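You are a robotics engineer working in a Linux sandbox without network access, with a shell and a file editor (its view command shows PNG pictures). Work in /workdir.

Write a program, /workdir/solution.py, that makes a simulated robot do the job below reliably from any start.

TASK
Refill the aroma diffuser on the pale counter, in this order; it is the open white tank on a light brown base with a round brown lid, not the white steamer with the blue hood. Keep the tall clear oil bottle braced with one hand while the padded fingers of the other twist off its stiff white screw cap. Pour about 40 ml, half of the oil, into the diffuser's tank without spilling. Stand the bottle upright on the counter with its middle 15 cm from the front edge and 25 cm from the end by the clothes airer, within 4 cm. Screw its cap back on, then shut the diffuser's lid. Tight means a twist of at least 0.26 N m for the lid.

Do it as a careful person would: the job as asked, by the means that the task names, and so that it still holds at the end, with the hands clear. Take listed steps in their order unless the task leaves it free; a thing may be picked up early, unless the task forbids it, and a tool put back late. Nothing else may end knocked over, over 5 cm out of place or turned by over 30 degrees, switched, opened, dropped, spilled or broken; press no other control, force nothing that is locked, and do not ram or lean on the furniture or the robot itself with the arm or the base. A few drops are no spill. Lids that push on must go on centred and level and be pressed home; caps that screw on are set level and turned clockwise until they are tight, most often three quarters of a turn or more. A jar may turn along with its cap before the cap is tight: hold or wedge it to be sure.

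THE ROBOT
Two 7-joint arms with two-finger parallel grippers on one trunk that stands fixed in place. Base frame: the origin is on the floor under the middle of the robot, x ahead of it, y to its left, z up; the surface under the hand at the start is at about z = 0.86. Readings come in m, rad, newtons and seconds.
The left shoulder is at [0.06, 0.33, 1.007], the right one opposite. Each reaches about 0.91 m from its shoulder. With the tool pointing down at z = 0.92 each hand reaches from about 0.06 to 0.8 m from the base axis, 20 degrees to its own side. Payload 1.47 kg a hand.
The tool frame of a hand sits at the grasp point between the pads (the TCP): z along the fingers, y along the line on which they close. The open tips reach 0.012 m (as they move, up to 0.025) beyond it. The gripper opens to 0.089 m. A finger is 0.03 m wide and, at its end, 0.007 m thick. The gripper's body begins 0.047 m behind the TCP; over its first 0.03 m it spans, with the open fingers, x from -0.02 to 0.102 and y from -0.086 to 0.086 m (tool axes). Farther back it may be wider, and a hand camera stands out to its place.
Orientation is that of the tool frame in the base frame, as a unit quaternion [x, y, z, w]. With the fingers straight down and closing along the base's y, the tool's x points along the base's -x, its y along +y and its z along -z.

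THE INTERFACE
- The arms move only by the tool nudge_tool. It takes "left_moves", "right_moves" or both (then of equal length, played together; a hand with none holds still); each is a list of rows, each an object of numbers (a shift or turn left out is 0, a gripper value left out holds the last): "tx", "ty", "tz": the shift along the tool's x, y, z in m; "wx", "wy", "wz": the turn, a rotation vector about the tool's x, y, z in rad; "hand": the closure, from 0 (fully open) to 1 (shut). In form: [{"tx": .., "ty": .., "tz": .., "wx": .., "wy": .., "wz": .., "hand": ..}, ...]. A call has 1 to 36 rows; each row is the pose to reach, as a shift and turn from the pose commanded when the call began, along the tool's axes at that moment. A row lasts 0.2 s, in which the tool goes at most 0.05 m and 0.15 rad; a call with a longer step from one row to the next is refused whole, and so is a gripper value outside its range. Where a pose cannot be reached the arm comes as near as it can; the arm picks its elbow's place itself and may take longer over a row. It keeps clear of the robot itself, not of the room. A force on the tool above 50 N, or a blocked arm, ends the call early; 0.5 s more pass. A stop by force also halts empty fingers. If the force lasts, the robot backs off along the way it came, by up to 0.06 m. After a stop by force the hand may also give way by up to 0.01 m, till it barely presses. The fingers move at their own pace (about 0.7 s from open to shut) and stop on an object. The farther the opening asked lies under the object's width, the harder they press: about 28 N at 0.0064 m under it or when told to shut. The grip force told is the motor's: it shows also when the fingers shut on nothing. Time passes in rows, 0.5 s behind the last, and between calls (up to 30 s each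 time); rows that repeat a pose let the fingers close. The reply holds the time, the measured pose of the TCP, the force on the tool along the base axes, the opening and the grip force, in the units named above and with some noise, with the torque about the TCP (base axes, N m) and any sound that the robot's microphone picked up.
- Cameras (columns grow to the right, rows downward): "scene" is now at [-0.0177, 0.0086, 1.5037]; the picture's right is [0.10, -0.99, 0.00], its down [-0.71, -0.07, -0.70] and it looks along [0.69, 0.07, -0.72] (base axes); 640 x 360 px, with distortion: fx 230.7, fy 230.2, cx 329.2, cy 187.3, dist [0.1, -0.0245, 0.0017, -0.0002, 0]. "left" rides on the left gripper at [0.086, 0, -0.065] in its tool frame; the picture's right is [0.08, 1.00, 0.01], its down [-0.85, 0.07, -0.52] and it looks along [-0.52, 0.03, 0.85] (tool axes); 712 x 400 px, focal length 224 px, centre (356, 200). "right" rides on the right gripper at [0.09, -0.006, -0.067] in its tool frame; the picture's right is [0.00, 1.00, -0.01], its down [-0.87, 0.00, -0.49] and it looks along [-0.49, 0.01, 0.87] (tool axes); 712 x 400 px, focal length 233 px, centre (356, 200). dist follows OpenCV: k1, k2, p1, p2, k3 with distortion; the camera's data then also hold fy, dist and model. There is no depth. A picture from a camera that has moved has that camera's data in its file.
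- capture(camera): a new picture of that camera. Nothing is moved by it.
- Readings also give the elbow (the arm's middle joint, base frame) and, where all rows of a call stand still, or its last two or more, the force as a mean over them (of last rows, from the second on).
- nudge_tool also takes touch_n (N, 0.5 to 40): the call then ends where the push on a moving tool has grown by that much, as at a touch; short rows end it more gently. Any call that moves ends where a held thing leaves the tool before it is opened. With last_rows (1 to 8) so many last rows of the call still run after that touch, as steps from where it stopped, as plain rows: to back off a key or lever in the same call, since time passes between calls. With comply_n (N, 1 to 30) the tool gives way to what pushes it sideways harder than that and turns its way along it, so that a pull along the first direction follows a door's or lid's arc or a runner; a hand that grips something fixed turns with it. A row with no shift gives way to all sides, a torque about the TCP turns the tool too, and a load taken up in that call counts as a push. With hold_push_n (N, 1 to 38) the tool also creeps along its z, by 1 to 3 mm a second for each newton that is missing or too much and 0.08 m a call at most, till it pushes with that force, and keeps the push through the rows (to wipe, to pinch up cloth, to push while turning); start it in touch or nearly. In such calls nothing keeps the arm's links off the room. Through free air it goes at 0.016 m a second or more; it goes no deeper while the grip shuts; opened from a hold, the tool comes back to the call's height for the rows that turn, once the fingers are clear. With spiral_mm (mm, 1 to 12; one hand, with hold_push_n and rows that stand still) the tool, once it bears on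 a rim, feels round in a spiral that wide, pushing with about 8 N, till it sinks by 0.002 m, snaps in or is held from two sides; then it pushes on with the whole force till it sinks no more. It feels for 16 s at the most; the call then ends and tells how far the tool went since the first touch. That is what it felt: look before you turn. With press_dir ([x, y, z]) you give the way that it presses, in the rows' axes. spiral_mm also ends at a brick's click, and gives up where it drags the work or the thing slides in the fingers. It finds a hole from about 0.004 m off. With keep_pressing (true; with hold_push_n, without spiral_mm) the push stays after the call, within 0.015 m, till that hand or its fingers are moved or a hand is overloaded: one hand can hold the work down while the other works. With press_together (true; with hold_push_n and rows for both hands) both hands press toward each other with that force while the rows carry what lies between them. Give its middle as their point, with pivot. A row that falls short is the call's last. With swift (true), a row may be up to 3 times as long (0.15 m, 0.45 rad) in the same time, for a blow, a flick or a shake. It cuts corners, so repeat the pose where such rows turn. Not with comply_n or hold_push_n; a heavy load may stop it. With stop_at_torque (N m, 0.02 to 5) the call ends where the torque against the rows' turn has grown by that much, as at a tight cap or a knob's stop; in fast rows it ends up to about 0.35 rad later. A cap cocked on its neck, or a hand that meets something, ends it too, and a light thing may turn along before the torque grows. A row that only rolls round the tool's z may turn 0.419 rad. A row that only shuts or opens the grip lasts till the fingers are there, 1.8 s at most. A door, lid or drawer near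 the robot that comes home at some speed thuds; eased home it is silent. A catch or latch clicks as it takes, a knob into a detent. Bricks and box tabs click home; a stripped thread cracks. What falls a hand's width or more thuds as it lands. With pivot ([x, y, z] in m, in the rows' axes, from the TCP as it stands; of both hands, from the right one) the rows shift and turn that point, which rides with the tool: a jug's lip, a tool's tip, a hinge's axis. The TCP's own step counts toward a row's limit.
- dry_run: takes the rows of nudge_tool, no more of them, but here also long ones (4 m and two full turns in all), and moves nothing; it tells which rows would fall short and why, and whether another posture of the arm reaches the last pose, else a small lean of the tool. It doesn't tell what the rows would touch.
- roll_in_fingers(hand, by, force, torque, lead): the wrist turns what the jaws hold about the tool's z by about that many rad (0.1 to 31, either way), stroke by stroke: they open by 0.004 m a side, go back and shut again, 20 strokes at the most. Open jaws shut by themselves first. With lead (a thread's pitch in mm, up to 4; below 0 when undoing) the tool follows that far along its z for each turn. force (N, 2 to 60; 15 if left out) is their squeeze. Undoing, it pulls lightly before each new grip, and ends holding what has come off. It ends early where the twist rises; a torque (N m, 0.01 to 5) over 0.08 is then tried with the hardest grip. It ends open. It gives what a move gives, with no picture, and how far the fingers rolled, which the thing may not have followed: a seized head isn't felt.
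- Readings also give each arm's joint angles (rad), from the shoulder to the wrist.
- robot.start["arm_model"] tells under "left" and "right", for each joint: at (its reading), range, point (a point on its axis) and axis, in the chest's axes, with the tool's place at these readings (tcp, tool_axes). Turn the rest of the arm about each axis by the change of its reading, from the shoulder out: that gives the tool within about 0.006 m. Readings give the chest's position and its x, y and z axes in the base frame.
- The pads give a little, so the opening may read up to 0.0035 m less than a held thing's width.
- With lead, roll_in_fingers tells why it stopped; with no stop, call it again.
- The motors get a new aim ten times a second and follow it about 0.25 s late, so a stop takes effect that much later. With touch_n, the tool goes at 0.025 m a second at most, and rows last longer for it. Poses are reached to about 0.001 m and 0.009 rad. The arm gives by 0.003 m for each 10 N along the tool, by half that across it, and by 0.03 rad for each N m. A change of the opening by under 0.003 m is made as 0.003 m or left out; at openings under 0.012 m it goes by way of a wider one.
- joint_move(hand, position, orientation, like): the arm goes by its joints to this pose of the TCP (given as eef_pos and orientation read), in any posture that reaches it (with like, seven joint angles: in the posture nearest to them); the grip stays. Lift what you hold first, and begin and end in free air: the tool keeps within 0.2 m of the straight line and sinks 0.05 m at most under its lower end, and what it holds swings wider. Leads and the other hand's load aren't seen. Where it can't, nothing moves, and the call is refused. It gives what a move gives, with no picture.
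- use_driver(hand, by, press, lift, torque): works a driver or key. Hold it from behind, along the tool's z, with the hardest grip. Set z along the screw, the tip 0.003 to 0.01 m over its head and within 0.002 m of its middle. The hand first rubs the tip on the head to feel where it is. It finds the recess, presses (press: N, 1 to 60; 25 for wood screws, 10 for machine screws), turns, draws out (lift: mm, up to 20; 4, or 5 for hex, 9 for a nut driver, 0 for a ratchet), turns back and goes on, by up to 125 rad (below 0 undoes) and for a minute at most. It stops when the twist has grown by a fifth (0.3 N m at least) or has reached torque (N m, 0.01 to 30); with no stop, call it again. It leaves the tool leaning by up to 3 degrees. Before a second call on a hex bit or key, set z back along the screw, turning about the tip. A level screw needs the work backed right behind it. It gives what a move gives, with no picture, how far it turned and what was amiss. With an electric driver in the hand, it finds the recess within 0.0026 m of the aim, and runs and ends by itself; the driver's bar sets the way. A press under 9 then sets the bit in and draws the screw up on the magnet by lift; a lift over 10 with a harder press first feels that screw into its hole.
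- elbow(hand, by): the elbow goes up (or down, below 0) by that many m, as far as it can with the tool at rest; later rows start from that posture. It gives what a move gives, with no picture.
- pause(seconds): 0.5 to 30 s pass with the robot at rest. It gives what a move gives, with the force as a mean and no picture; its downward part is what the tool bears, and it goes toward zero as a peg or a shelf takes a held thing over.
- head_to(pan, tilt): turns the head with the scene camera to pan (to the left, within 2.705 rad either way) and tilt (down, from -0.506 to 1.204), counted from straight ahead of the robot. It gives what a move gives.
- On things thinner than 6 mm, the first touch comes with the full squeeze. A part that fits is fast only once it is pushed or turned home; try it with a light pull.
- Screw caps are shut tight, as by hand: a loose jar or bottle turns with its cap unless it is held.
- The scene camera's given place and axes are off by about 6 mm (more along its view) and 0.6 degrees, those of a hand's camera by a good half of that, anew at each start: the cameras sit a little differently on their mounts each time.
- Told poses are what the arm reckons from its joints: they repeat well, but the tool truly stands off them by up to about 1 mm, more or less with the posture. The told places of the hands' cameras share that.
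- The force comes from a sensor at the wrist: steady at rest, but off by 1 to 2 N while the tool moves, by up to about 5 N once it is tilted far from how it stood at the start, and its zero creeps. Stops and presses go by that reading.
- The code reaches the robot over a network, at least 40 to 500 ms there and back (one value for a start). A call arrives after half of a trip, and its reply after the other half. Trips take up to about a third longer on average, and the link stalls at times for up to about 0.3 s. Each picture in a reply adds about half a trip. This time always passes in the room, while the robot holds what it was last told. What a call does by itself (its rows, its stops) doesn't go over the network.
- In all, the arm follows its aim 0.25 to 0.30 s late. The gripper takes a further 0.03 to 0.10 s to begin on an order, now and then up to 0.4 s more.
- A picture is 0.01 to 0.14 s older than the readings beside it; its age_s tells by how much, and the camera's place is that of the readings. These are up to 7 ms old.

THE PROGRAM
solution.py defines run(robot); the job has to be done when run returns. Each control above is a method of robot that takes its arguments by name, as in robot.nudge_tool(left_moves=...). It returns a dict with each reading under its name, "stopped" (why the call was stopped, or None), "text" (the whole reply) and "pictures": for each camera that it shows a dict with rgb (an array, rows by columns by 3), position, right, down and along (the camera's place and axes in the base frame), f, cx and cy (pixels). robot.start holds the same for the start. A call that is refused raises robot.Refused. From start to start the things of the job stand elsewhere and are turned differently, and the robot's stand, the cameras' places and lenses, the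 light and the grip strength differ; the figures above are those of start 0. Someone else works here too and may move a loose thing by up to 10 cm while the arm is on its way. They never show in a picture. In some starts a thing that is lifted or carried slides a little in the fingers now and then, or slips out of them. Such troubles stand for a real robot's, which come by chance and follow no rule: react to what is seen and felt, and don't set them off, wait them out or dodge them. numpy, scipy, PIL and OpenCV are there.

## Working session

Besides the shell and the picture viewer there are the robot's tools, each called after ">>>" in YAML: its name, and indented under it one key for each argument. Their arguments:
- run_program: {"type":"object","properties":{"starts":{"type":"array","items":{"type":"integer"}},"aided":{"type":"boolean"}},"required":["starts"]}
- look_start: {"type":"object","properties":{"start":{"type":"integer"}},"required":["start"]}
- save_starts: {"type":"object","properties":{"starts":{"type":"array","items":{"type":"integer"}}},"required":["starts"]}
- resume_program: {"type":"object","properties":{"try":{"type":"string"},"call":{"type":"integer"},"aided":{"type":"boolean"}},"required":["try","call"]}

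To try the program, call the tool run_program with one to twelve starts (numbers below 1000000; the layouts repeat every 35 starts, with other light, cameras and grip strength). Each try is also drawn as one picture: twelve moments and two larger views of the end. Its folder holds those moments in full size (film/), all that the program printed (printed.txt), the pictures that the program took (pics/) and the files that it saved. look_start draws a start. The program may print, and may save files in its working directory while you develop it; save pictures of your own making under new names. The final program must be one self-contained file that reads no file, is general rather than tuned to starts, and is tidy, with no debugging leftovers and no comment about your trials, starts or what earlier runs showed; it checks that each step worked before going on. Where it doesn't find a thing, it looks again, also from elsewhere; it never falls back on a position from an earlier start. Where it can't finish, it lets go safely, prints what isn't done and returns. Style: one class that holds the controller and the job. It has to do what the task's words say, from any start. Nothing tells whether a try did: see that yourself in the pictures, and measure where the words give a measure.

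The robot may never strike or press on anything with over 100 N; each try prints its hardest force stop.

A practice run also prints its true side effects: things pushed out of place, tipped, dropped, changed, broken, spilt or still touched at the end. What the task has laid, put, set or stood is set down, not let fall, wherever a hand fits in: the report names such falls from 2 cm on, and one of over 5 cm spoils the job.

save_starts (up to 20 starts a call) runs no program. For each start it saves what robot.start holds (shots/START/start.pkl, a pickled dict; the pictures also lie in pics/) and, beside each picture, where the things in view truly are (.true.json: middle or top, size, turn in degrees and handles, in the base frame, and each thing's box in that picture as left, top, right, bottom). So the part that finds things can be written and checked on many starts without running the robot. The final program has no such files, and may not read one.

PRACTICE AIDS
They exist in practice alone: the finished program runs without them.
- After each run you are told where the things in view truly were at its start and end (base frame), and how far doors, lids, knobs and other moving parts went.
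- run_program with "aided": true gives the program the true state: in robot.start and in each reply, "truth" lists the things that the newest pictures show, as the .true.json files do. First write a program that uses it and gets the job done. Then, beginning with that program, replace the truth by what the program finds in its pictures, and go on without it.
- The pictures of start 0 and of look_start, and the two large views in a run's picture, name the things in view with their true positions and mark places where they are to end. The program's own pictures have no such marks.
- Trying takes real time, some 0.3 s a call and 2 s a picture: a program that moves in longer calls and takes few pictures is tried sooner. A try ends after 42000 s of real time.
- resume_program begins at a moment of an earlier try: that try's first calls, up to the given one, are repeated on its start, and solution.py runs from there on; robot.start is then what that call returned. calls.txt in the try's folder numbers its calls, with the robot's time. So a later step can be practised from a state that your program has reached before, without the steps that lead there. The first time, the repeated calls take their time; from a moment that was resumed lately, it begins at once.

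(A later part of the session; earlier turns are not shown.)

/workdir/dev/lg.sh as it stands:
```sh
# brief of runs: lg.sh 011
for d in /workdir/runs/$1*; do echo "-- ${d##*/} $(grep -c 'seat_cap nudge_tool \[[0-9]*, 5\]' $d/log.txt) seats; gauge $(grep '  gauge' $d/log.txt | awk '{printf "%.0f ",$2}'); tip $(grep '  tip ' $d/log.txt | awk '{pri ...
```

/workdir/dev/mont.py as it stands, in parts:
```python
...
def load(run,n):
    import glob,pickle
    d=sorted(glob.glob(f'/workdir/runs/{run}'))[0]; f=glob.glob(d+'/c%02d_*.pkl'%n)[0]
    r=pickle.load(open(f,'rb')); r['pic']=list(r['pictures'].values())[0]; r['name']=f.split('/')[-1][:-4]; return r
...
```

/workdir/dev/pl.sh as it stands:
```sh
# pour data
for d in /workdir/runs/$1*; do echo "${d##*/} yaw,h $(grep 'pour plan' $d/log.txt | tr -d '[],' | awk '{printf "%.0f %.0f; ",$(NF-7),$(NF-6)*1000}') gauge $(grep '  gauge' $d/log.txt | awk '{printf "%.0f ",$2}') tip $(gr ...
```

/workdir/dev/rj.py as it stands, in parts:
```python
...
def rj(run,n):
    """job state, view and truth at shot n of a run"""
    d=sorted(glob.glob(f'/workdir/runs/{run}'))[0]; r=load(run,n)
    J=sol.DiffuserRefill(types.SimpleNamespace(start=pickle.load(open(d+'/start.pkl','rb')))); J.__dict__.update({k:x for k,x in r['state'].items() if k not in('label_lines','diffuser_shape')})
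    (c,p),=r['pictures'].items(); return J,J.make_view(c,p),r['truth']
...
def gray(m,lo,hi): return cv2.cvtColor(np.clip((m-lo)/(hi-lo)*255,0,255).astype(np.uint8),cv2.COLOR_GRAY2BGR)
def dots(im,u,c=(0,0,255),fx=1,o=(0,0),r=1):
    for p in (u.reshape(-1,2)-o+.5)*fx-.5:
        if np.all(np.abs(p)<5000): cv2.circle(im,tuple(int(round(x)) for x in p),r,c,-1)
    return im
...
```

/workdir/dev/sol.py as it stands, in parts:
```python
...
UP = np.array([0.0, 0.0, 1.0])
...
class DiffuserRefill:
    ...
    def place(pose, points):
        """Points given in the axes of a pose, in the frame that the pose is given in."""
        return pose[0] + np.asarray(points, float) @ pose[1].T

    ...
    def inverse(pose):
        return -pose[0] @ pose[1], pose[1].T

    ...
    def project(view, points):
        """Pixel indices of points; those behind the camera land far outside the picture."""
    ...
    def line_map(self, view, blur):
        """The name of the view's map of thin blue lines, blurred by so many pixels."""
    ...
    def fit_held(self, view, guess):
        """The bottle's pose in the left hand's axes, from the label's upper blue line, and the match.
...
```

>>> run_program:
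  starts: [7,11,18,33]
  aided: true

```text
start 7: the program ran to its end; ended at 256 s after 108 calls; force stops 0; side effects: none; picture: runs/027_start7/film.png
truly, at the start (base frame, m): diffuser oil bottle middle [0.531, -0.103, 0.964], turned 40.0 degrees; aroma diffuser middle [0.737, -0.095, 0.915], turned 29.0 degrees; grooming counter middle [0.557, -1.039, 0.84], turned 89.0 degrees; aroma diffuser hood middle [0.699, -0.025, 1.03], turned to 90.1 degrees (shut 0.0, open 95.0); lid middle [0.531, -0.103, 1.059], turned 40.0 degrees; face steamer hood middle [0.627, -0.26, 1.028], turned to -0.0 degrees (shut 0.0, open 95.0); comb middle [0.555, 0.242, 0.86], turned 131.0 degrees; nail polish bottle middle [0.367, -0.386, 0.894], turned -153.0 degrees; face steamer switch middle [0.558, -0.267, 0.884], slid to 0.0 (shut 0.0, open 0.014); white hand cream pump bottle pump middle [0.746, 0.22, 1.025], slid to -0.0 (shut 0.0, open 0.014); face steamer middle [0.627, -0.26, 0.915], turned -91.0 degrees
truly, at the end (base frame, m): diffuser oil bottle middle [0.413, 0.101, 0.964], turned 4.0 degrees; aroma diffuser middle [0.737, -0.094, 0.915], turned 29.0 degrees; grooming counter middle [0.557, -1.039, 0.84], turned 89.0 degrees; aroma diffuser hood middle [0.737, -0.095, 0.997], turned to -0.0 degrees (shut 0.0, open 95.0); lid middle [0.413, 0.101, 1.059], turned 128.0 degrees; face steamer hood middle [0.627, -0.26, 1.028], turned to -0.0 degrees (shut 0.0, open 95.0); comb middle [0.555, 0.242, 0.86], turned 131.0 degrees; nail polish bottle middle [0.367, -0.386, 0.894], turned -153.0 degrees; face steamer switch middle [0.558, -0.267, 0.884], slid to 0.0 (shut 0.0, open 0.014); white hand cream pump bottle pump middle [0.746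, 0.22, 1.025], slid to -0.0 (shut 0.0, open 0.014); face steamer middle [0.627, -0.26, 0.915], turned -91.0 degrees; hand cream pump bottle middle [0.752, 0.22, 0.929], turned -94.0 degrees; nail tip holder middle [0.384, -0.487, 0.867], turned -83.0 degrees; nail tip holder middle [0.464, -0.529, 0.867], turned -111.0 degrees; nail lamp timer button middle [0.563, -0.589, 0.947], slid to -0.0 (shut 0.0, open 0.003); nail lamp middle [0.603, -0.54, 0.902], turned -91.0 degrees
truly, parts that move: aroma diffuser hood turns from 0 (shut) to 95 (open) degrees: 90.1 at the start, -0 to 90.1 on the way, -0 at the end; face steamer hood turns from 0 (shut) to 95 (open) degrees: -0 at the start, -0 to -0 on the way, -0 at the end; face steamer switch slides from 0 (shut) to 14 (open) mm: 0 at the start, 0 to 0 on the way, 0 at the end; white hand cream pump bottle pump slides from 0 (shut) to 14 (open) mm: -0 at the start, -0 to -0 on the way, -0 at the end; nail lamp timer button slides from 0 (shut) to 3 (open) mm: -0 at the start, -0 to -0 on the way, -0 at the end
Done; about 42 ml of oil are left in the bottle.
calls 108 t 254.0

start 11: the program ran to its end; ended at 214 s after 97 calls; force stops 0; side effects: none; picture: runs/027_start11/film.png
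truly, at the start (base frame, m): diffuser oil bottle middle [0.461, -0.083, 0.971], turned 8.0 degrees; aroma diffuser middle [0.661, -0.026, 0.922], turned 14.0 degrees; grooming counter middle [0.537, -1.03, 0.847], turned 92.0 degrees; aroma diffuser hood middle [0.64, 0.055, 1.035], turned to 95.0 degrees (shut 0.0, open 95.0); lid middle [0.461, -0.083, 1.066], turned 71.0 degrees; face steamer hood middle [0.574, -0.248, 1.035], turned to -0.0 degrees (shut 0.0, open 95.0); white hand cream pump bottle pump middle [0.683, 0.26, 1.032], slid to -0.0 (shut 0.0, open 0.014); face steamer switch middle [0.505, -0.259, 0.89], slid to 0.0 (shut 0.0, open 0.014); comb middle [0.484, 0.236, 0.866], turned 139.0 degrees; face steamer middle [0.574, -0.248, 0.922], turned -88.0 degrees; nail polish bottle middle [0.317, -0.388, 0.9], turned -136.0 degrees
truly, at the end (base frame, m): diffuser oil bottle middle [0.342, 0.111, 0.971], turned 8.0 degrees; aroma diffuser middle [0.661, -0.026, 0.922], turned 14.0 degrees; grooming counter middle [0.537, -1.03, 0.847], turned 92.0 degrees; aroma diffuser hood middle [0.661, -0.026, 1.003], turned to -0.0 degrees (shut 0.0, open 95.0); lid middle [0.342, 0.111, 1.066], turned -18.0 degrees; face steamer hood middle [0.574, -0.248, 1.035], turned to -0.0 degrees (shut 0.0, open 95.0); comb middle [0.484, 0.236, 0.866], turned 139.0 degrees; nail polish bottle middle [0.317, -0.388, 0.9], turned -136.0 degrees; face steamer switch middle [0.505, -0.259, 0.89], slid to 0.0 (shut 0.0, open 0.014); white hand cream pump bottle pump middle [0.683, 0.26, 1.032], slid to -0.0 (shut 0.0, open 0.014); nail tip holder middle [0.407, -0.431, 0.873], turned -77.0 degrees; face steamer middle [0.574, -0.248, 0.922], turned -88.0 degrees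; nail tip holder middle [0.341, -0.485, 0.873], turned -80.0 degrees; hand cream pump bottle middle [0.688, 0.256, 0.935], turned -125.0 degrees; nail lamp middle [0.562, -0.529, 0.908], turned -88.0 degrees
truly, parts that move: aroma diffuser hood turns from 0 (shut) to 95 (open) degrees: 95 at the start, -0 to 95 on the way, -0 at the end; face steamer hood turns from 0 (shut) to 95 (open) degrees: -0 at the start, -0 to -0 on the way, -0 at the end; white hand cream pump bottle pump slides from 0 (shut) to 14 (open) mm: -0 at the start, -0 to -0 on the way, -0 at the end; face steamer switch slides from 0 (shut) to 14 (open) mm: 0 at the start, 0 to 0 on the way, 0 at the end; nail lamp timer button slides from 0 (shut) to 3 (open) mm: -0 at the start, -0 to -0 on the way, -0 at the end; aroma diffuser switch slides from 0 (shut) to 14 (open) mm: 0 at the start, 0 to 0 on the way, 0 at the end
Done; about 45 ml of oil are left in the bottle.
calls 97 t 212.8

start 18: the program ran to its end; ended at 221 s after 93 calls; force stops 0; side effects: none; picture: runs/027_start18/film.png
truly, at the start (base frame, m): diffuser oil bottle middle [0.51, -0.036, 0.975], turned 129.0 degrees; aroma diffuser middle [0.689, -0.016, 0.926], turned 71.0 degrees; grooming counter middle [0.568, -1.017, 0.852], turned 91.0 degrees; aroma diffuser hood middle [0.616, 0.008, 1.042], turned to 88.4 degrees (shut 0.0, open 95.0); lid middle [0.51, -0.036, 1.07], turned 129.0 degrees; face steamer hood middle [0.608, -0.235, 1.039], turned to -0.0 degrees (shut 0.0, open 95.0); nail polish bottle middle [0.348, -0.35, 0.905], turned -110.0 degrees; face steamer switch middle [0.54, -0.245, 0.895], slid to 0.0 (shut 0.0, open 0.014); white hand cream pump bottle pump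 middle [0.706, 0.255, 1.036], slid to -0.0 (shut 0.0, open 0.014); comb middle [0.532, 0.278, 0.871], turned -178.0 degrees; face steamer middle [0.609, -0.235, 0.926], turned -89.0 degrees
truly, at the end (base frame, m): diffuser oil bottle middle [0.378, 0.132, 0.975], turned 92.0 degrees; aroma diffuser middle [0.689, -0.016, 0.926], turned 71.0 degrees; grooming counter middle [0.568, -1.017, 0.852], turned 91.0 degrees; aroma diffuser hood middle [0.69, -0.016, 1.008], turned to -0.0 degrees (shut 0.0, open 95.0); lid middle [0.378, 0.132, 1.071], turned -141.0 degrees; face steamer hood middle [0.608, -0.235, 1.039], turned to -0.0 degrees (shut 0.0, open 95.0); comb middle [0.532, 0.278, 0.871], turned -178.0 degrees; nail polish bottle middle [0.348, -0.35, 0.905], turned -110.0 degrees; face steamer switch middle [0.54, -0.245, 0.895], slid to 0.0 (shut 0.0, open 0.014); white hand cream pump bottle pump middle [0.706, 0.255, 1.036], slid to -0.0 (shut 0.0, open 0.014); face steamer middle [0.609, -0.235, 0.926], turned -89.0 degrees; hand cream pump bottle middle [0.71, 0.25, 0.94], turned -138.0 degrees; nail tip holder middle [0.374, -0.471, 0.878], turned -81.0 degrees; nail tip holder middle [0.463, -0.477, 0.878], turned -86.0 degrees; nail lamp timer button middle [0.557, -0.567, 0.959], slid to -0.0 (shut 0.0, open 0.003); nail lamp middle [0.595, -0.516, 0.913], turned -89.0 degrees
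truly, parts that move: aroma diffuser hood turns from 0 (shut) to 95 (open) degrees: 88.4 at the start, -0 to 88.4 on the way, -0 at the end; face steamer hood turns from 0 (shut) to 95 (open) degrees: -0 at the start, -0 to -0 on the way, -0 at the end; face steamer switch slides from 0 (shut) to 14 (open) mm: 0 at the start, 0 to 0 on the way, 0 at the end; white hand cream pump bottle pump slides from 0 (shut) to 14 (open) mm: -0 at the start, -0 to -0 on the way, -0 at the end; nail lamp timer button slides from 0 (shut) to 3 (open) mm: -0 at the start, -0 to -0 on the way, -0 at the end; aroma diffuser switch slides from 0 (shut) to 14 (open) mm: 0 at the start, 0 to 0 on the way, 0 at the end
Done; about 39 ml of oil are left in the bottle.
calls 93 t 219.4

start 33: the program ran to its end; ended at 280 s after 112 calls; force stops 0; side effects: none; picture: runs/027_start33/film.png
truly, at the start (base frame, m): diffuser oil bottle middle [0.475, -0.099, 0.965], turned -166.0 degrees; aroma diffuser middle [0.631, 0.002, 0.917], turned 129.0 degrees; grooming counter middle [0.53, -1.061, 0.841], turned 90.0 degrees; aroma diffuser hood middle [0.57, -0.048, 1.032], turned to 92.5 degrees (shut 0.0, open 95.0); lid middle [0.475, -0.099, 1.061], turned -82.0 degrees; comb middle [0.441, 0.219, 0.86], turned -153.0 degrees; white hand cream pump bottle pump middle [0.7, 0.2, 1.026], slid to -0.0 (shut 0.0, open 0.014); face steamer hood middle [0.592, -0.282, 1.029], turned to -0.0 degrees (shut 0.0, open 95.0); hand cream pump bottle middle [0.705, 0.203, 0.929], turned -66.0 degrees
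truly, at the end (base frame, m): diffuser oil bottle middle [0.375, 0.083, 0.965], turned -172.0 degrees; aroma diffuser middle [0.632, 0.002, 0.918], turned 129.0 degrees; grooming counter middle [0.53, -1.061, 0.841], turned 90.0 degrees; aroma diffuser hood middle [0.634, 0.004, 0.999], turned to -0.0 degrees (shut 0.0, open 95.0); lid middle [0.375, 0.083, 1.06], turned -179.0 degrees; face steamer hood middle [0.592, -0.282, 1.029], turned to -0.0 degrees (shut 0.0, open 95.0); comb middle [0.441, 0.219, 0.86], turned -153.0 degrees; nail polish bottle middle [0.332, -0.401, 0.894], turned -95.0 degrees; face steamer switch middle [0.523, -0.289, 0.884], slid to 0.0 (shut 0.0, open 0.014); white hand cream pump bottle pump middle [0.7, 0.2, 1.026], slid to -0.0 (shut 0.0, open 0.014); face steamer middle [0.592, -0.282, 0.916], turned -90.0 degrees; nail tip holder middle [0.44, -0.475, 0.867], turned -126.0 degrees; hand cream pump bottle middle [0.705, 0.203, 0.929], turned -66.0 degrees; nail tip holder middle [0.351, -0.511, 0.867], turned -82.0 degrees; aroma diffuser switch middle [0.679, 0.051, 0.884], slid to 0.0 (shut 0.0, open 0.014); nail lamp timer button middle [0.531, -0.611, 0.948], slid to -0.0 (shut 0.0, open 0.003)
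truly, parts that move: aroma diffuser hood turns from 0 (shut) to 95 (open) degrees: 92.5 at the start, -0 to 92.6 on the way, -0 at the end; white hand cream pump bottle pump slides from 0 (shut) to 14 (open) mm: -0 at the start, -0 to -0 on the way, -0 at the end; face steamer hood turns from 0 (shut) to 95 (open) degrees: -0 at the start, -0 to -0 on the way, -0 at the end; face steamer switch slides from 0 (shut) to 14 (open) mm: 0 at the start, 0 to 0 on the way, 0 at the end; nail lamp timer button slides from 0 (shut) to 3 (open) mm: -0 at the start, -0 to -0 on the way, -0 at the end; aroma diffuser switch slides from 0 (shut) to 14 (open) mm: 0 at the start, 0 to 0 on the way, 0 at the end
Done; about 38 ml of oil are left in the bottle.
calls 112 t 275.6
```

```bash
cd /workdir/dev; bash lg.sh 027; bash pl.sh 027; grep -h "leant" ../runs/027*/log.txt | cut -c1-200 | head -5; cat t28.py | head -20
```

```text
-- 027_start11 2 seats; gauge 80 80 45 45 ; tip 104.9 ; rolls -3.8 4.6 ; 0 alarms; calls 97 t 212.8
-- 027_start18 1 seats; gauge 79 80 39 39 ; tip 105.0 ; rolls -7.0 4.7 ; 0 alarms; calls 93 t 219.4
-- 027_start33 1 seats; gauge 79 79 38 38 ; tip 105.0 ; rolls -4.0 4.6 ; 0 alarms; calls 112 t 275.6
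TROUBLE stand_bottle the bottle does not stand at its place
-- 027_start7 2 seats; gauge 81 81 80 80 42 42 ; tip 104.9 ; rolls -6.8 4.4 ; 1 alarms; calls 108 t 254.0
027_start11 yaw,h 0 0;  gauge 80 80 45 45  tip 104.9 8.1  pitch 0.1 0.1 -0.2 -0.2 -0.7 -0.5 0.3 -2.9 -2.9 -2.9 0.3 
027_start18 yaw,h 26 43;  gauge 79 80 39 39  tip 105.0 8.0  pitch -0.2 -0.2 0.3 0.2 -0.2 -0.1 0.0 0.3 0.3 0.3 -0.0 
027_start33 yaw,h 0 42;  gauge 79 79 38 38  tip 105.0 10.7  pitch 0.3 0.2 0.5 0.5 0.3 0.3 0.3 3.6 3.6 3.6 -6.5 0.3 
027_start7 yaw,h -38 100; -35 100;  gauge 81 81 80 80 42 42  tip 104.9 7.6  pitch 0.6 0.3 -3.0 -3.0 -2.7 -3.4 -4.7 -6.0 -6.0 -8.4 -8.8 -8.5 -7.1 -6.9 -6.9 0.3 
from rj import *
ms=[];no=[]
for d in sorted(glob.glob('/workdir/runs/01[59]_start*')):
    run=os.path.basename(d); out=[]; g=None
    for n in shots(run,'left_check_hold'):
        J,v,T=rj(run,n); g=g or J.held
        J.held,m=J.fit_held(v,g); g=J.held; t=np.degrees(np.arccos(min(1,J.bottle_pose()[1][2,2])))
        if np.linalg.norm(J.pose('left')[0]-J.on_counter(.14,.26,.2))<.03: out.append('%.0f'%(J.gauge_oil(v) or -1))
        elif t>98: out.append('[%.1f y%.0f]'%(t,J.azimuth(-J.bottle_pose()[1][2])))
    print(run,*out)
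    w=J.reading['left_grip_width']
    for n in shots(run,'left_inspect_lid')[:1]+shots(run,'left_survey')[:1]:
        K,v,T=rj(run,n); K.reading['left_grip_width']=w; no.append(K.fit_held(v,g)[1])
print(np.sort(no)[-5:])
```

```bash
cd /workdir/dev; sed -n '/== stand_bottle/,/== screw/p' ../runs/027_start33/log.txt | grep -v "shot\|capture\|joints" | sed 's/stand_bottle\/brace_at_goal\///' | cut -c1-130 | head -9; grep "   held" ../runs/027_start7/log.txt | cut -c1-120 | sed -n '3p;8p;10p;11p;13p'; grep -B12 ALARM ../runs/027_start7/log.txt | grep shot
```

```text
== stand_bottle after call 70 cpu 10
#71 t153.5 set_bottle_down/travel nudge_tool [15] p[0.375 0.083 0.946] w64.3 F[-0.1 -0.7 -0.2]  
#72 t154.7 set_bottle_down/raise_elbow elbow ['left', 0.3] p[0.375 0.083 0.946] w64.3 F[ 0.  -0.7 -0.1]  
#73 t158.6 set_bottle_down/shift nudge_tool [24, 4] p[0.375 0.084 0.924] w64.3 F[-0.7 -0.7  0.9] stopped in row 15 (left hand): th
#74 t160.2 grip nudge_tool [2] p[0.375 0.084 0.924] w89.0 F[-0.5 -0.7  0.7]  
#75 t161.9 grip nudge_tool [2] p[0.375 0.084 0.924] w64.0 F[-0.7 -0.6  0.7]  
   held [-0.8, 0.0, -2.6] [ 0.994  0.    -0.113] match 0.54 err(tool) [-0.2, 0.5, -11.0] age 0
TROUBLE stand_bottle the bottle does not stand at its place
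== stand_bottle after call 76 cpu 11
   held [-1.7, 0.0, 5.4] [ 0.999 -0.    -0.053] match 0.91 err(tool) [-0.5, -0.3, -2.1] age 0
   held [-3.0, 0.0, 7.8] [ 0.994 -0.    -0.105] match 0.86 err(tool) [-1.1, -0.8, -0.8] age 0
   held [-3.4, 0.0, 9.2] [ 0.989 -0.    -0.146] match 0.76 err(tool) [0.4, -0.8, -1.9] age 0
   held [-3.6, 0.0, 9.7] [ 0.988 -0.    -0.153] match 0.78 err(tool) [1.0, -1.0, -1.7] age 0
   held [-3.5, 0.0, 10.1] [ 0.992 -0.    -0.124] match 0.84 err(tool) [-0.9, -0.6, -1.3] age 0
   shot 17
   shot 18
   shot 19
   shot 20
   shot 21
```

View /workdir/runs/027_start7/film.png

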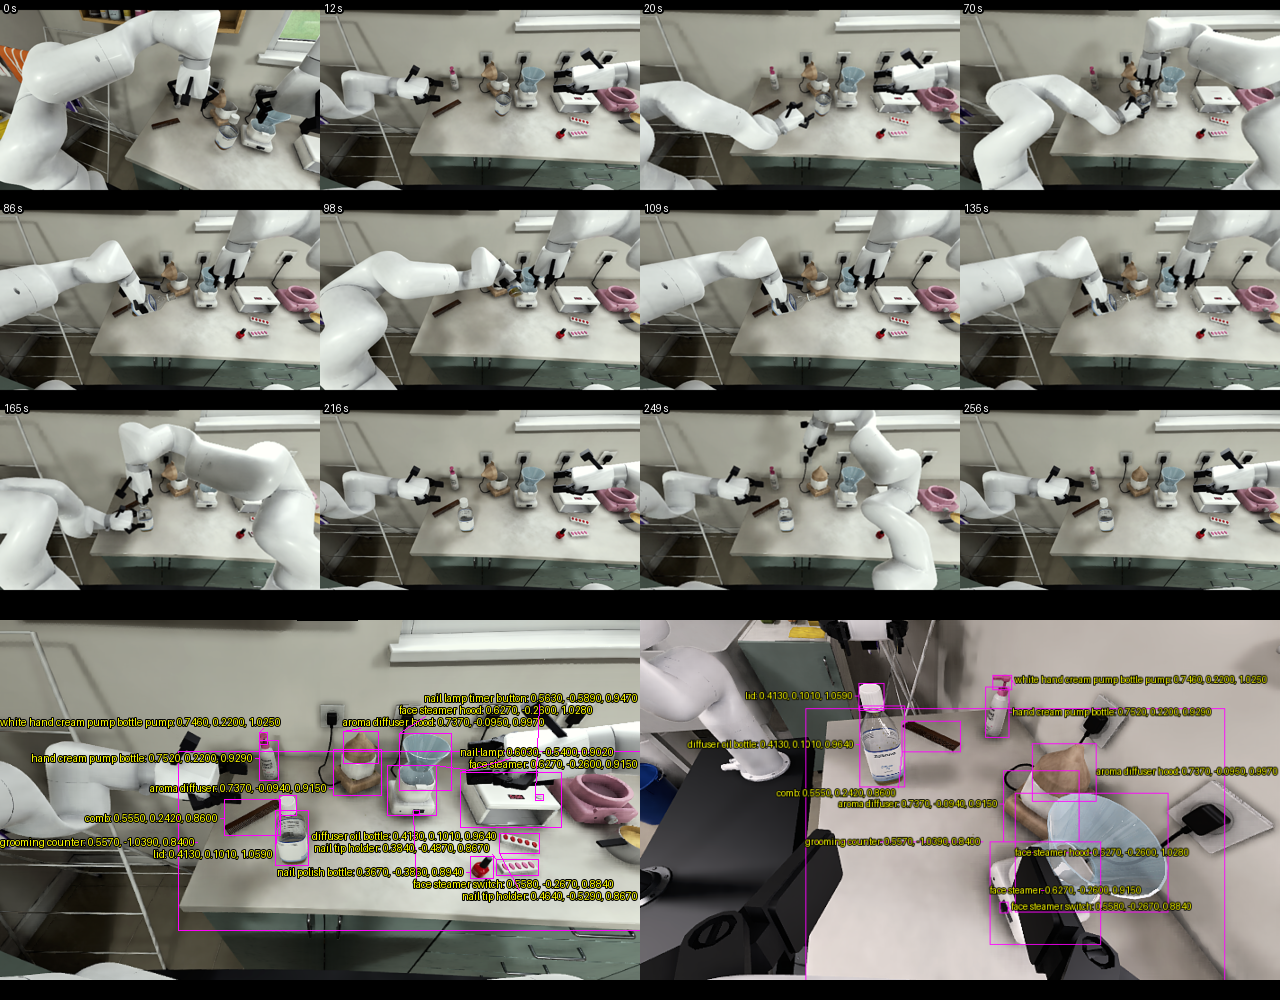

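```bash
cd /workdir/dev; sed -n '/def fit_held/,$p' ../src/35_bottle.py; sed -n '/def search/,/^$/p' ../src/*.py; cat t27.py; grep -B3 "0.113\] match 0.54" ../runs/027_start33/log.txt | grep shot
```

```text
    def fit_held(self, view, guess):
        """The bottle's pose in the left hand's axes, from the label's upper blue line, and the match.

        The grip flattens the bottle a little. Oil bends the light, so what lies under it is left out.
        """
        grasp, up = self.place(guess, GRASP_HEIGHT * UP), view["tool"][1][2] @ guess[1]
        dry = (self.ring @ up > np.min(self.ring @ up) + 0.02) | (up[2] > 0.22)
        spread = np.array([0.012, 0.0015, 0.01, 4, 8, 1, 0.012])

        def poses(rows):
            axes = self.turn(rows[..., 3:6]) @ guess[1]
            return grasp + rows[..., :3] - GRASP_HEIGHT * axes[..., 2], axes

        def drawn(rows):
            flat = np.diag([1, self.flattening(), 1]) + np.diag([0, 1, 0]) * rows[..., 6, None, None]
            return self.chain((view["tool"][0], view["tool"][1] @ flat), poses(rows))

        def match(rows, blur):
            feet, axes = drawn(rows)
            pixels = self.project(view, feet[:, None] + self.ring @ axes.swapaxes(1, 2))
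            lengths = np.minimum(np.linalg.norm(pixels - np.roll(pixels, 1, 1), axis=2) / 10, 2)
            blue = np.nan_to_num(self.sample(view[self.line_map(view, blur)], pixels))
            return np.mean((lengths * blue)[:, dry], 1) - 0.003 * np.sum((rows / spread) ** 2, 1)

        def misses(row, middles, weights):
            pixels = self.project(view, self.place(drawn(row), self.ring))
            across = self.unit(np.roll(pixels, 1, 0) - np.roll(pixels, -1, 0)) @ [[0, 1], [-1, 0]]
            return np.r_[dry * weights * np.sum((pixels - middles) * across, 1), 0.2 * row / spread]

        steps = np.linspace(-0.021, 0.021, 15)
        rows = self.grid(steps, [0], steps, [0], np.arange(-24, 25, 3), [0], [0])
        row, _ = self.search(lambda trials: match(trials, 3), rows[match(rows, 3).argmax()], 0.25 * spread, 10, 160)
        for _ in range(4):
            seen = self.trace_ring(view, drawn(row))
            row = least_squares(misses, row, x_scale=spread, loss="cauchy", f_scale=0.4, args=seen).x
        view["bottle"] = drawn(row)
        foot, axes = poses(row)
        return (foot * [1, 0, 1], self.frame(axes[:, 2] * [1, 0, 1], axes[:, 0])), match(row[None], 1.5)[0]

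    def flattening(self):
        return min(self.width("left") / (2 * BODY_HALF), 1.0)

    def trace_ring(self, view, pose):
        """Pixels in the middle of the label's upper blue line, near where a pose puts it, and their weights."""
        pixels = self.project(view, self.place(pose, self.ring[:, None] + np.linspace(-0.005, 0.005, 41)[:, None] * UP))
        blue = np.nan_to_num(self.sample(-view["raw_warm"], pixels))
        blue -= np.percentile(blue, 25, axis=1, keepdims=True)
        shares = np.maximum(blue - blue.max(1, keepdims=True) / 2, 1e-9)[..., None]
        return np.sum(shares * pixels, 1) / shares.sum(1), np.minimum(blue.max(1) / 0.3, 1)

    def search(self, score, start, spread, rounds=12, count=150):
        """Maximise a score that takes many parameter rows at once; gives the best row and its score."""
        best = np.array(start, float)
        mean, cov = best, np.diag(np.square(spread))
        for _ in range(rounds):
            rows = np.vstack([best, mean, self.random.multivariate_normal(mean, cov, count)])
            values = score(rows)
            elite = rows[np.argsort(-values)[:count // 8]]
            cov = 0.25 * cov + 0.6 * (elite - mean).T @ (elite - mean) / len(elite)
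            best, mean = elite[0], elite.mean(0)
        return best, values.max()

from rj import *; import time
S=pickle.load(open('held_set.pkl','rb')); rng=np.random.default_rng(int(sys.argv[3]) if len(sys.argv)>3 else 1); big=float(sys.argv[1]); step=int(sys.argv[2])
E=[];t0=0
for run,n,c,tilt in S[::step]+[s for s in S if s[:2] in(('019_start29',36),('019_start31',24))]:
    if (run,n) in (('019_start29',37),('019_start31',25),('019_start29',38),('019_start31',26)): continue
    J,v,T=rj(run,n); g=J.place(J.held,sol.GRASP_HEIGHT*UP)
    R=J.turn([0,1,0],big*rng.uniform(-15,15))@J.held[1]; guess=(g+big*rng.uniform(-1,1,3)*[.012,0,.008]-sol.GRASP_HEIGHT*R[:,2],R)
    t=time.process_time(); held,m=J.fit_held(v,guess); t0+=time.process_time()-t
    e=(J.place(held,.1065*UP)-c)*1e3; tl=np.degrees(np.arccos(min(1,(v["tool"][1]@held[1])[2,2]))); dp=np.degrees(held[1][2,2]-J.held[1][2,2])
    E.append([*e,m,tl,tl-(tilt or 0),dp])
    if np.linalg.norm(e)>6 or m<.25 or (tilt and abs(tl-tilt)>2): print(run,n,e,'m %.2f tilt %.1f true %s dp %.1f'%(m,tl,tilt,dp))
E=np.array(E); print(len(E),'cpu %.2f'%(t0/len(E)),np.percentile(E[:,3],[0,5,50]))
for lo,hi in((60,80),(85,97),(97,120)):
    k=(E[:,4]>lo)&(E[:,4]<hi); print(lo,k.sum(),'tilt err',np.percentile(E[k,5],[5,50,95]))
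   shot 34
```

```bash
cd /workdir/dev; cat > t38.py <<'E'
from rj import *
J,v,T=rj('027_start33',34); g=J.held; print(J.place(g,.065*UP))
for s in range(4):
    J.random=np.random.default_rng(s); h,m=J.fit_held(v,g); print(J.place(h,.065*UP),h[1][2,2]*57.3,m)
im=cv2.cvtColor(np.array(load('027_start33',34)['pictures']['left']['rgb']),cv2.COLOR_RGB2BGR)
a=dots(im.copy(),J.project(v,J.place(v['bottle'],J.ring)))
c=J.place(J.inverse(v['tool']),np.array(T['diffuser oil bottle']['centre'])); g2=(c-.1065*g[1][:,2],g[1]); h,m=J.fit_held(v,g2); print(J.place(h,.065*UP),h[1][2,2]*57.3,m)
cv2.imwrite('/workdir/view/a.png',np.hstack([a[:,130:580],gray(v[J.line_map(v,3)],0,1.5)[:,130:580]]))
E
python t38.py; sed -n '/def line_map/,/^$/p' ../src/*.py
```

```text
[ 0.001  0.    -0.001]
[-0.001  0.     0.   ] -4.033993221589732 0.5049804454201127
[-0.001  0.    -0.002] -6.902509252728261 0.5322140280197867
[-0.001  0.    -0.002] -6.91558278147453 0.5308357771548543
[-0.001  0.    -0.002] -6.918071291292756 0.5305101224743495
[-0.001  0.     0.002] 0.2434383782104741 1.0685451360536102
    def line_map(self, view, blur):
        """The name of the view's map of thin blue lines, blurred by so many pixels."""
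        name = "lines", blur
        if name not in view:
            lines = cv2.morphologyEx(-view["raw_warm"], cv2.MORPH_TOPHAT, np.ones((13, 13), np.uint8))
            lines = np.tanh(lines / 0.25)
            ridge = cv2.GaussianBlur(lines, (0, 0), blur) - cv2.GaussianBlur(lines, (0, 0), 4 + 1.5 * blur)
            view[name] = np.tanh(ridge * (1.5 + 1.5 * blur))
        return name
```

View /workdir/view/a.png

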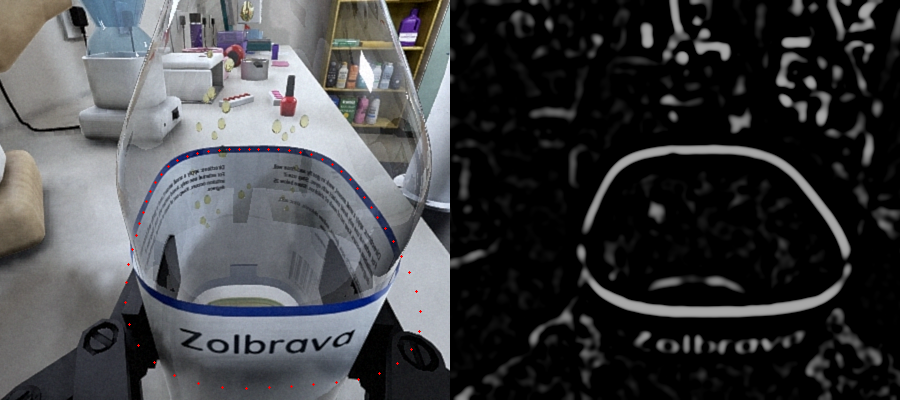

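```bash
cd /workdir; cat src/35_bottle*; cat dev/t38.py; cat dev/t27.py
```

```text
    # ------------------------------------------------------------------ finding the bottle

    def line_map(self, view, blur):
        """The name of the view's map of thin blue lines, blurred by so many pixels."""
        name = "lines", blur
        if name not in view:
            lines = cv2.morphologyEx(-view["raw_warm"], cv2.MORPH_TOPHAT, np.ones((13, 13), np.uint8))
            lines = np.tanh(lines / 0.25)
            ridge = cv2.GaussianBlur(lines, (0, 0), blur) - cv2.GaussianBlur(lines, (0, 0), 4 + 1.5 * blur)
            view[name] = np.tanh(ridge * (1.5 + 1.5 * blur))
        return name

    def label_match(self, views, poses, blur):
        """How well the blue lines at the label's edges show where these bottle poses put them."""
        points = poses[0][:, None] + self.label_lines @ poses[1].swapaxes(1, 2)
        return np.mean([self.read(view, self.line_map(view, blur), points).mean(1) for view in views], 0)

    def outline_match(self, views, feet, blur):
        """How well the sides, shoulders and caps of bottles that stand at these places show as edges."""
        heights = np.r_[0.02:0.115:5j, 0.13:0.165:4j, 0.188:0.212:5j][:, None] + [0, 0.001]
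        side = np.stack([0 * heights, np.interp(heights, *zip(*BOTTLE_PROFILE)), heights], -1)
        sides = np.vstack([side, side * [1, -1, 1]]).swapaxes(0, 1)
        return np.mean([self.edge_strength(view, *(self.facing(view, feet, points) for points in sides), blur).mean(1)
                        + 0.5 * self.cap_match(view, feet + (CAP_TOP - CAP_LENGTH / 2) * UP, UP, blur) for view in views], 0)

    def spot_bottle(self, views):
        """Where on the counter both the bottle's outline and its label show best, and how well."""
        def score(feet):
            return self.outline_match(views, feet, 1.5) + 1.5 * self.label_match(views, (feet, np.eye(3)[None]), 3)

        places = np.vstack([self.counter_places(height, 0.008) for height in (-0.005, 0.005)])
        values = score(places)
        return places[values.argmax()], values.max()

    def fit_bottle(self, views, place, outline_weight=0.0):
        """Foot, yaw and match of the bottle that stands near a place."""
        def score(blur):
            return lambda rows: (self.label_match(views, (rows[:, :3], self.turn(UP, rows[:, 3])), blur)
                                 + outline_weight * self.outline_match(views, rows[:, :3], 1.5)
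                                 - 30 * (rows[:, 2] - self.corner[2]) ** 2)

        steps = np.arange(-0.015, 0.016, 0.005)
        rows = self.grid(place[0] + steps, place[1] + steps, place[2:], np.arange(0, 90, 15))
        row, _ = self.search(score(2), rows[score(3)(rows).argmax()], [0.004, 0.004, 0.006, 12], 6, 96)
        row, match = self.search(score(1), row, [0.003, 0.003, 0.003, 5], 10, 96)
        return row[:3], row[3], match

    def fit_held(self, view, guess):
        """The bottle's pose in the left hand's axes, from the label's upper blue line, and the match.

        The grip flattens the bottle a little. Oil bends the light, so what lies under it is left out.
        """
        grasp, up = self.place(guess, GRASP_HEIGHT * UP), view["tool"][1][2] @ guess[1]
        dry = (self.ring @ up > np.min(self.ring @ up) + 0.02) | (up[2] > 0.22)
        spread = np.array([0.012, 0.0015, 0.01, 4, 8, 1, 0.012])

        def poses(rows):
            axes = self.turn(rows[..., 3:6]) @ guess[1]
            return grasp + rows[..., :3] - GRASP_HEIGHT * axes[..., 2], axes

        def drawn(rows):
            flat = np.diag([1, self.flattening(), 1]) + np.diag([0, 1, 0]) * rows[..., 6, None, None]
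            return self.chain((view["tool"][0], view["tool"][1] @ flat), poses(rows))

        def match(rows, blur):
            feet, axes = drawn(rows)
            pixels = self.project(view, feet[:, None] + self.ring @ axes.swapaxes(1, 2))
            lengths = np.minimum(np.linalg.norm(pixels - np.roll(pixels, 1, 1), axis=2) / 10, 2)
            blue = np.nan_to_num(self.sample(view[self.line_map(view, blur)], pixels))
            return np.mean((lengths * blue)[:, dry], 1) - 0.003 * np.sum((rows / spread) ** 2, 1)

        def misses(row, middles, weights):
            pixels = self.project(view, self.place(drawn(row), self.ring))
            across = self.unit(np.roll(pixels, 1, 0) - np.roll(pixels, -1, 0)) @ [[0, 1], [-1, 0]]
            return np.r_[dry * weights * np.sum((pixels - middles) * across, 1), 0.2 * row / spread]

        steps = np.linspace(-0.021, 0.021, 15)
        rows = self.grid(steps, [0], steps, [0], np.arange(-24, 25, 3), [0], [0])
        row, _ = self.search(lambda trials: match(trials, 3), rows[match(rows, 3).argmax()], 0.25 * spread, 10, 160)
        for _ in range(4):
            seen = self.trace_ring(view, drawn(row))
            row = least_squares(misses, row, x_scale=spread, loss="cauchy", f_scale=0.4, args=seen).x
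        view["bottle"] = drawn(row)
        foot, axes = poses(row)
        return (foot * [1, 0, 1], self.frame(axes[:, 2] * [1, 0, 1], axes[:, 0])), match(row[None], 1.5)[0]

    def flattening(self):
        return min(self.width("left") / (2 * BODY_HALF), 1.0)

    def trace_ring(self, view, pose):
        """Pixels in the middle of the label's upper blue line, near where a pose puts it, and their weights."""
        pixels = self.project(view, self.place(pose, self.ring[:, None] + np.linspace(-0.005, 0.005, 41)[:, None] * UP))
        blue = np.nan_to_num(self.sample(-view["raw_warm"], pixels))
        blue -= np.percentile(blue, 25, axis=1, keepdims=True)
        shares = np.maximum(blue - blue.max(1, keepdims=True) / 2, 1e-9)[..., None]
        return np.sum(shares * pixels, 1) / shares.sum(1), np.minimum(blue.max(1) / 0.3, 1)

from rj import *
J,v,T=rj('027_start33',34); g=J.held; print(J.place(g,.065*UP))
for s in range(4):
    J.random=np.random.default_rng(s); h,m=J.fit_held(v,g); print(J.place(h,.065*UP),h[1][2,2]*57.3,m)
im=cv2.cvtColor(np.array(load('027_start33',34)['pictures']['left']['rgb']),cv2.COLOR_RGB2BGR)
a=dots(im.copy(),J.project(v,J.place(v['bottle'],J.ring)))
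c=J.place(J.inverse(v['tool']),np.array(T['diffuser oil bottle']['centre'])); g2=(c-.1065*g[1][:,2],g[1]); h,m=J.fit_held(v,g2); print(J.place(h,.065*UP),h[1][2,2]*57.3,m)
cv2.imwrite('/workdir/view/a.png',np.hstack([a[:,130:580],gray(v[J.line_map(v,3)],0,1.5)[:,130:580]]))
from rj import *; import time
S=pickle.load(open('held_set.pkl','rb')); rng=np.random.default_rng(int(sys.argv[3]) if len(sys.argv)>3 else 1); big=float(sys.argv[1]); step=int(sys.argv[2])
E=[];t0=0
for run,n,c,tilt in S[::step]+[s for s in S if s[:2] in(('019_start29',36),('019_start31',24))]:
    if (run,n) in (('019_start29',37),('019_start31',25),('019_start29',38),('019_start31',26)): continue
    J,v,T=rj(run,n); g=J.place(J.held,sol.GRASP_HEIGHT*UP)
    R=J.turn([0,1,0],big*rng.uniform(-15,15))@J.held[1]; guess=(g+big*rng.uniform(-1,1,3)*[.012,0,.008]-sol.GRASP_HEIGHT*R[:,2],R)
    t=time.process_time(); held,m=J.fit_held(v,guess); t0+=time.process_time()-t
    e=(J.place(held,.1065*UP)-c)*1e3; tl=np.degrees(np.arccos(min(1,(v["tool"][1]@held[1])[2,2]))); dp=np.degrees(held[1][2,2]-J.held[1][2,2])
    E.append([*e,m,tl,tl-(tilt or 0),dp])
    if np.linalg.norm(e)>6 or m<.25 or (tilt and abs(tl-tilt)>2): print(run,n,e,'m %.2f tilt %.1f true %s dp %.1f'%(m,tl,tilt,dp))
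E=np.array(E); print(len(E),'cpu %.2f'%(t0/len(E)),np.percentile(E[:,3],[0,5,50]))
for lo,hi in((60,80),(85,97),(97,120)):
    k=(E[:,4]>lo)&(E[:,4]<hi); print(lo,k.sum(),'tilt err',np.percentile(E[k,5],[5,50,95]))
```

```bash
cd /workdir; cat dev/build.sh; ls src; wc -l src/*; cat dev/ed.py; cd dev; ./build.sh; cp sol.py ../solution.py; head -c 600 ../solution.py
```

```text
#!/bin/bash
cd /workdir; cat src/*.py > dev/sol.py
00_head.py
05_init.py
10_geom.py
20_views.py
30_room.py
35_bottle.py
37_cap.py
40_arm.py
45_motion.py
50_take.py
55_cap.py
58_oil.py
60_pour.py
70_lid.py
80_job.py
   82 src/00_head.py
   20 src/05_init.py
   74 src/10_geom.py
  100 src/20_views.py
  127 src/30_room.py
   97 src/35_bottle.py
   51 src/37_cap.py
   73 src/40_arm.py
  138 src/45_motion.py
  209 src/50_take.py
  170 src/55_cap.py
   28 src/58_oil.py
  136 src/60_pour.py
   79 src/70_lid.py
   50 src/80_job.py
 1434 total
import glob
def sub(old,new,count=1):
    hits=[f for f in sorted(glob.glob('/workdir/src/*.py')) if old in open(f).read()]
    n=sum(open(f).read().count(old) for f in hits)
    assert n==count or (count==0 and n),(n,old[:70])
    for f in hits: s=open(f).read(); open(f,'w').write(s.replace(old,new))
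def method(name,new):
    import re
    for f in sorted(glob.glob('/workdir/src/*.py')):
        s=open(f).read(); m=re.search(r'^(    @\w+\n)?    def %s\(.*?(?=^    (@|def |# ---)|^\ndef |\Z)'%name,s,re.S|re.M)
        if m: open(f,'w').write(s[:m.start()]+(new.strip('\n')+'\n\n' if new else '')+s[m.end():]); return
    assert 0,name
"""Refill the aroma diffuser: uncap the oil, pour half of it, stand and cap the bottle, shut the lid.

The left hand holds the bottle from the side and pours; the right hand works the cap from above.
Things are found by fitting their shapes to the pictures. Lengths are in m, angles in degrees
unless they go to the robot, and volumes in ml. A pose is a pair (position, rotation matrix).
"""
import cv2
import numpy as np
from scipy.ndimage import gaussian_filter
from scipy.optimize import least_squares, minimize
from scipy.spatial.transform import Rotation, Slerp

UP = np.array([0.0, 0.0, 1.0])
H
```

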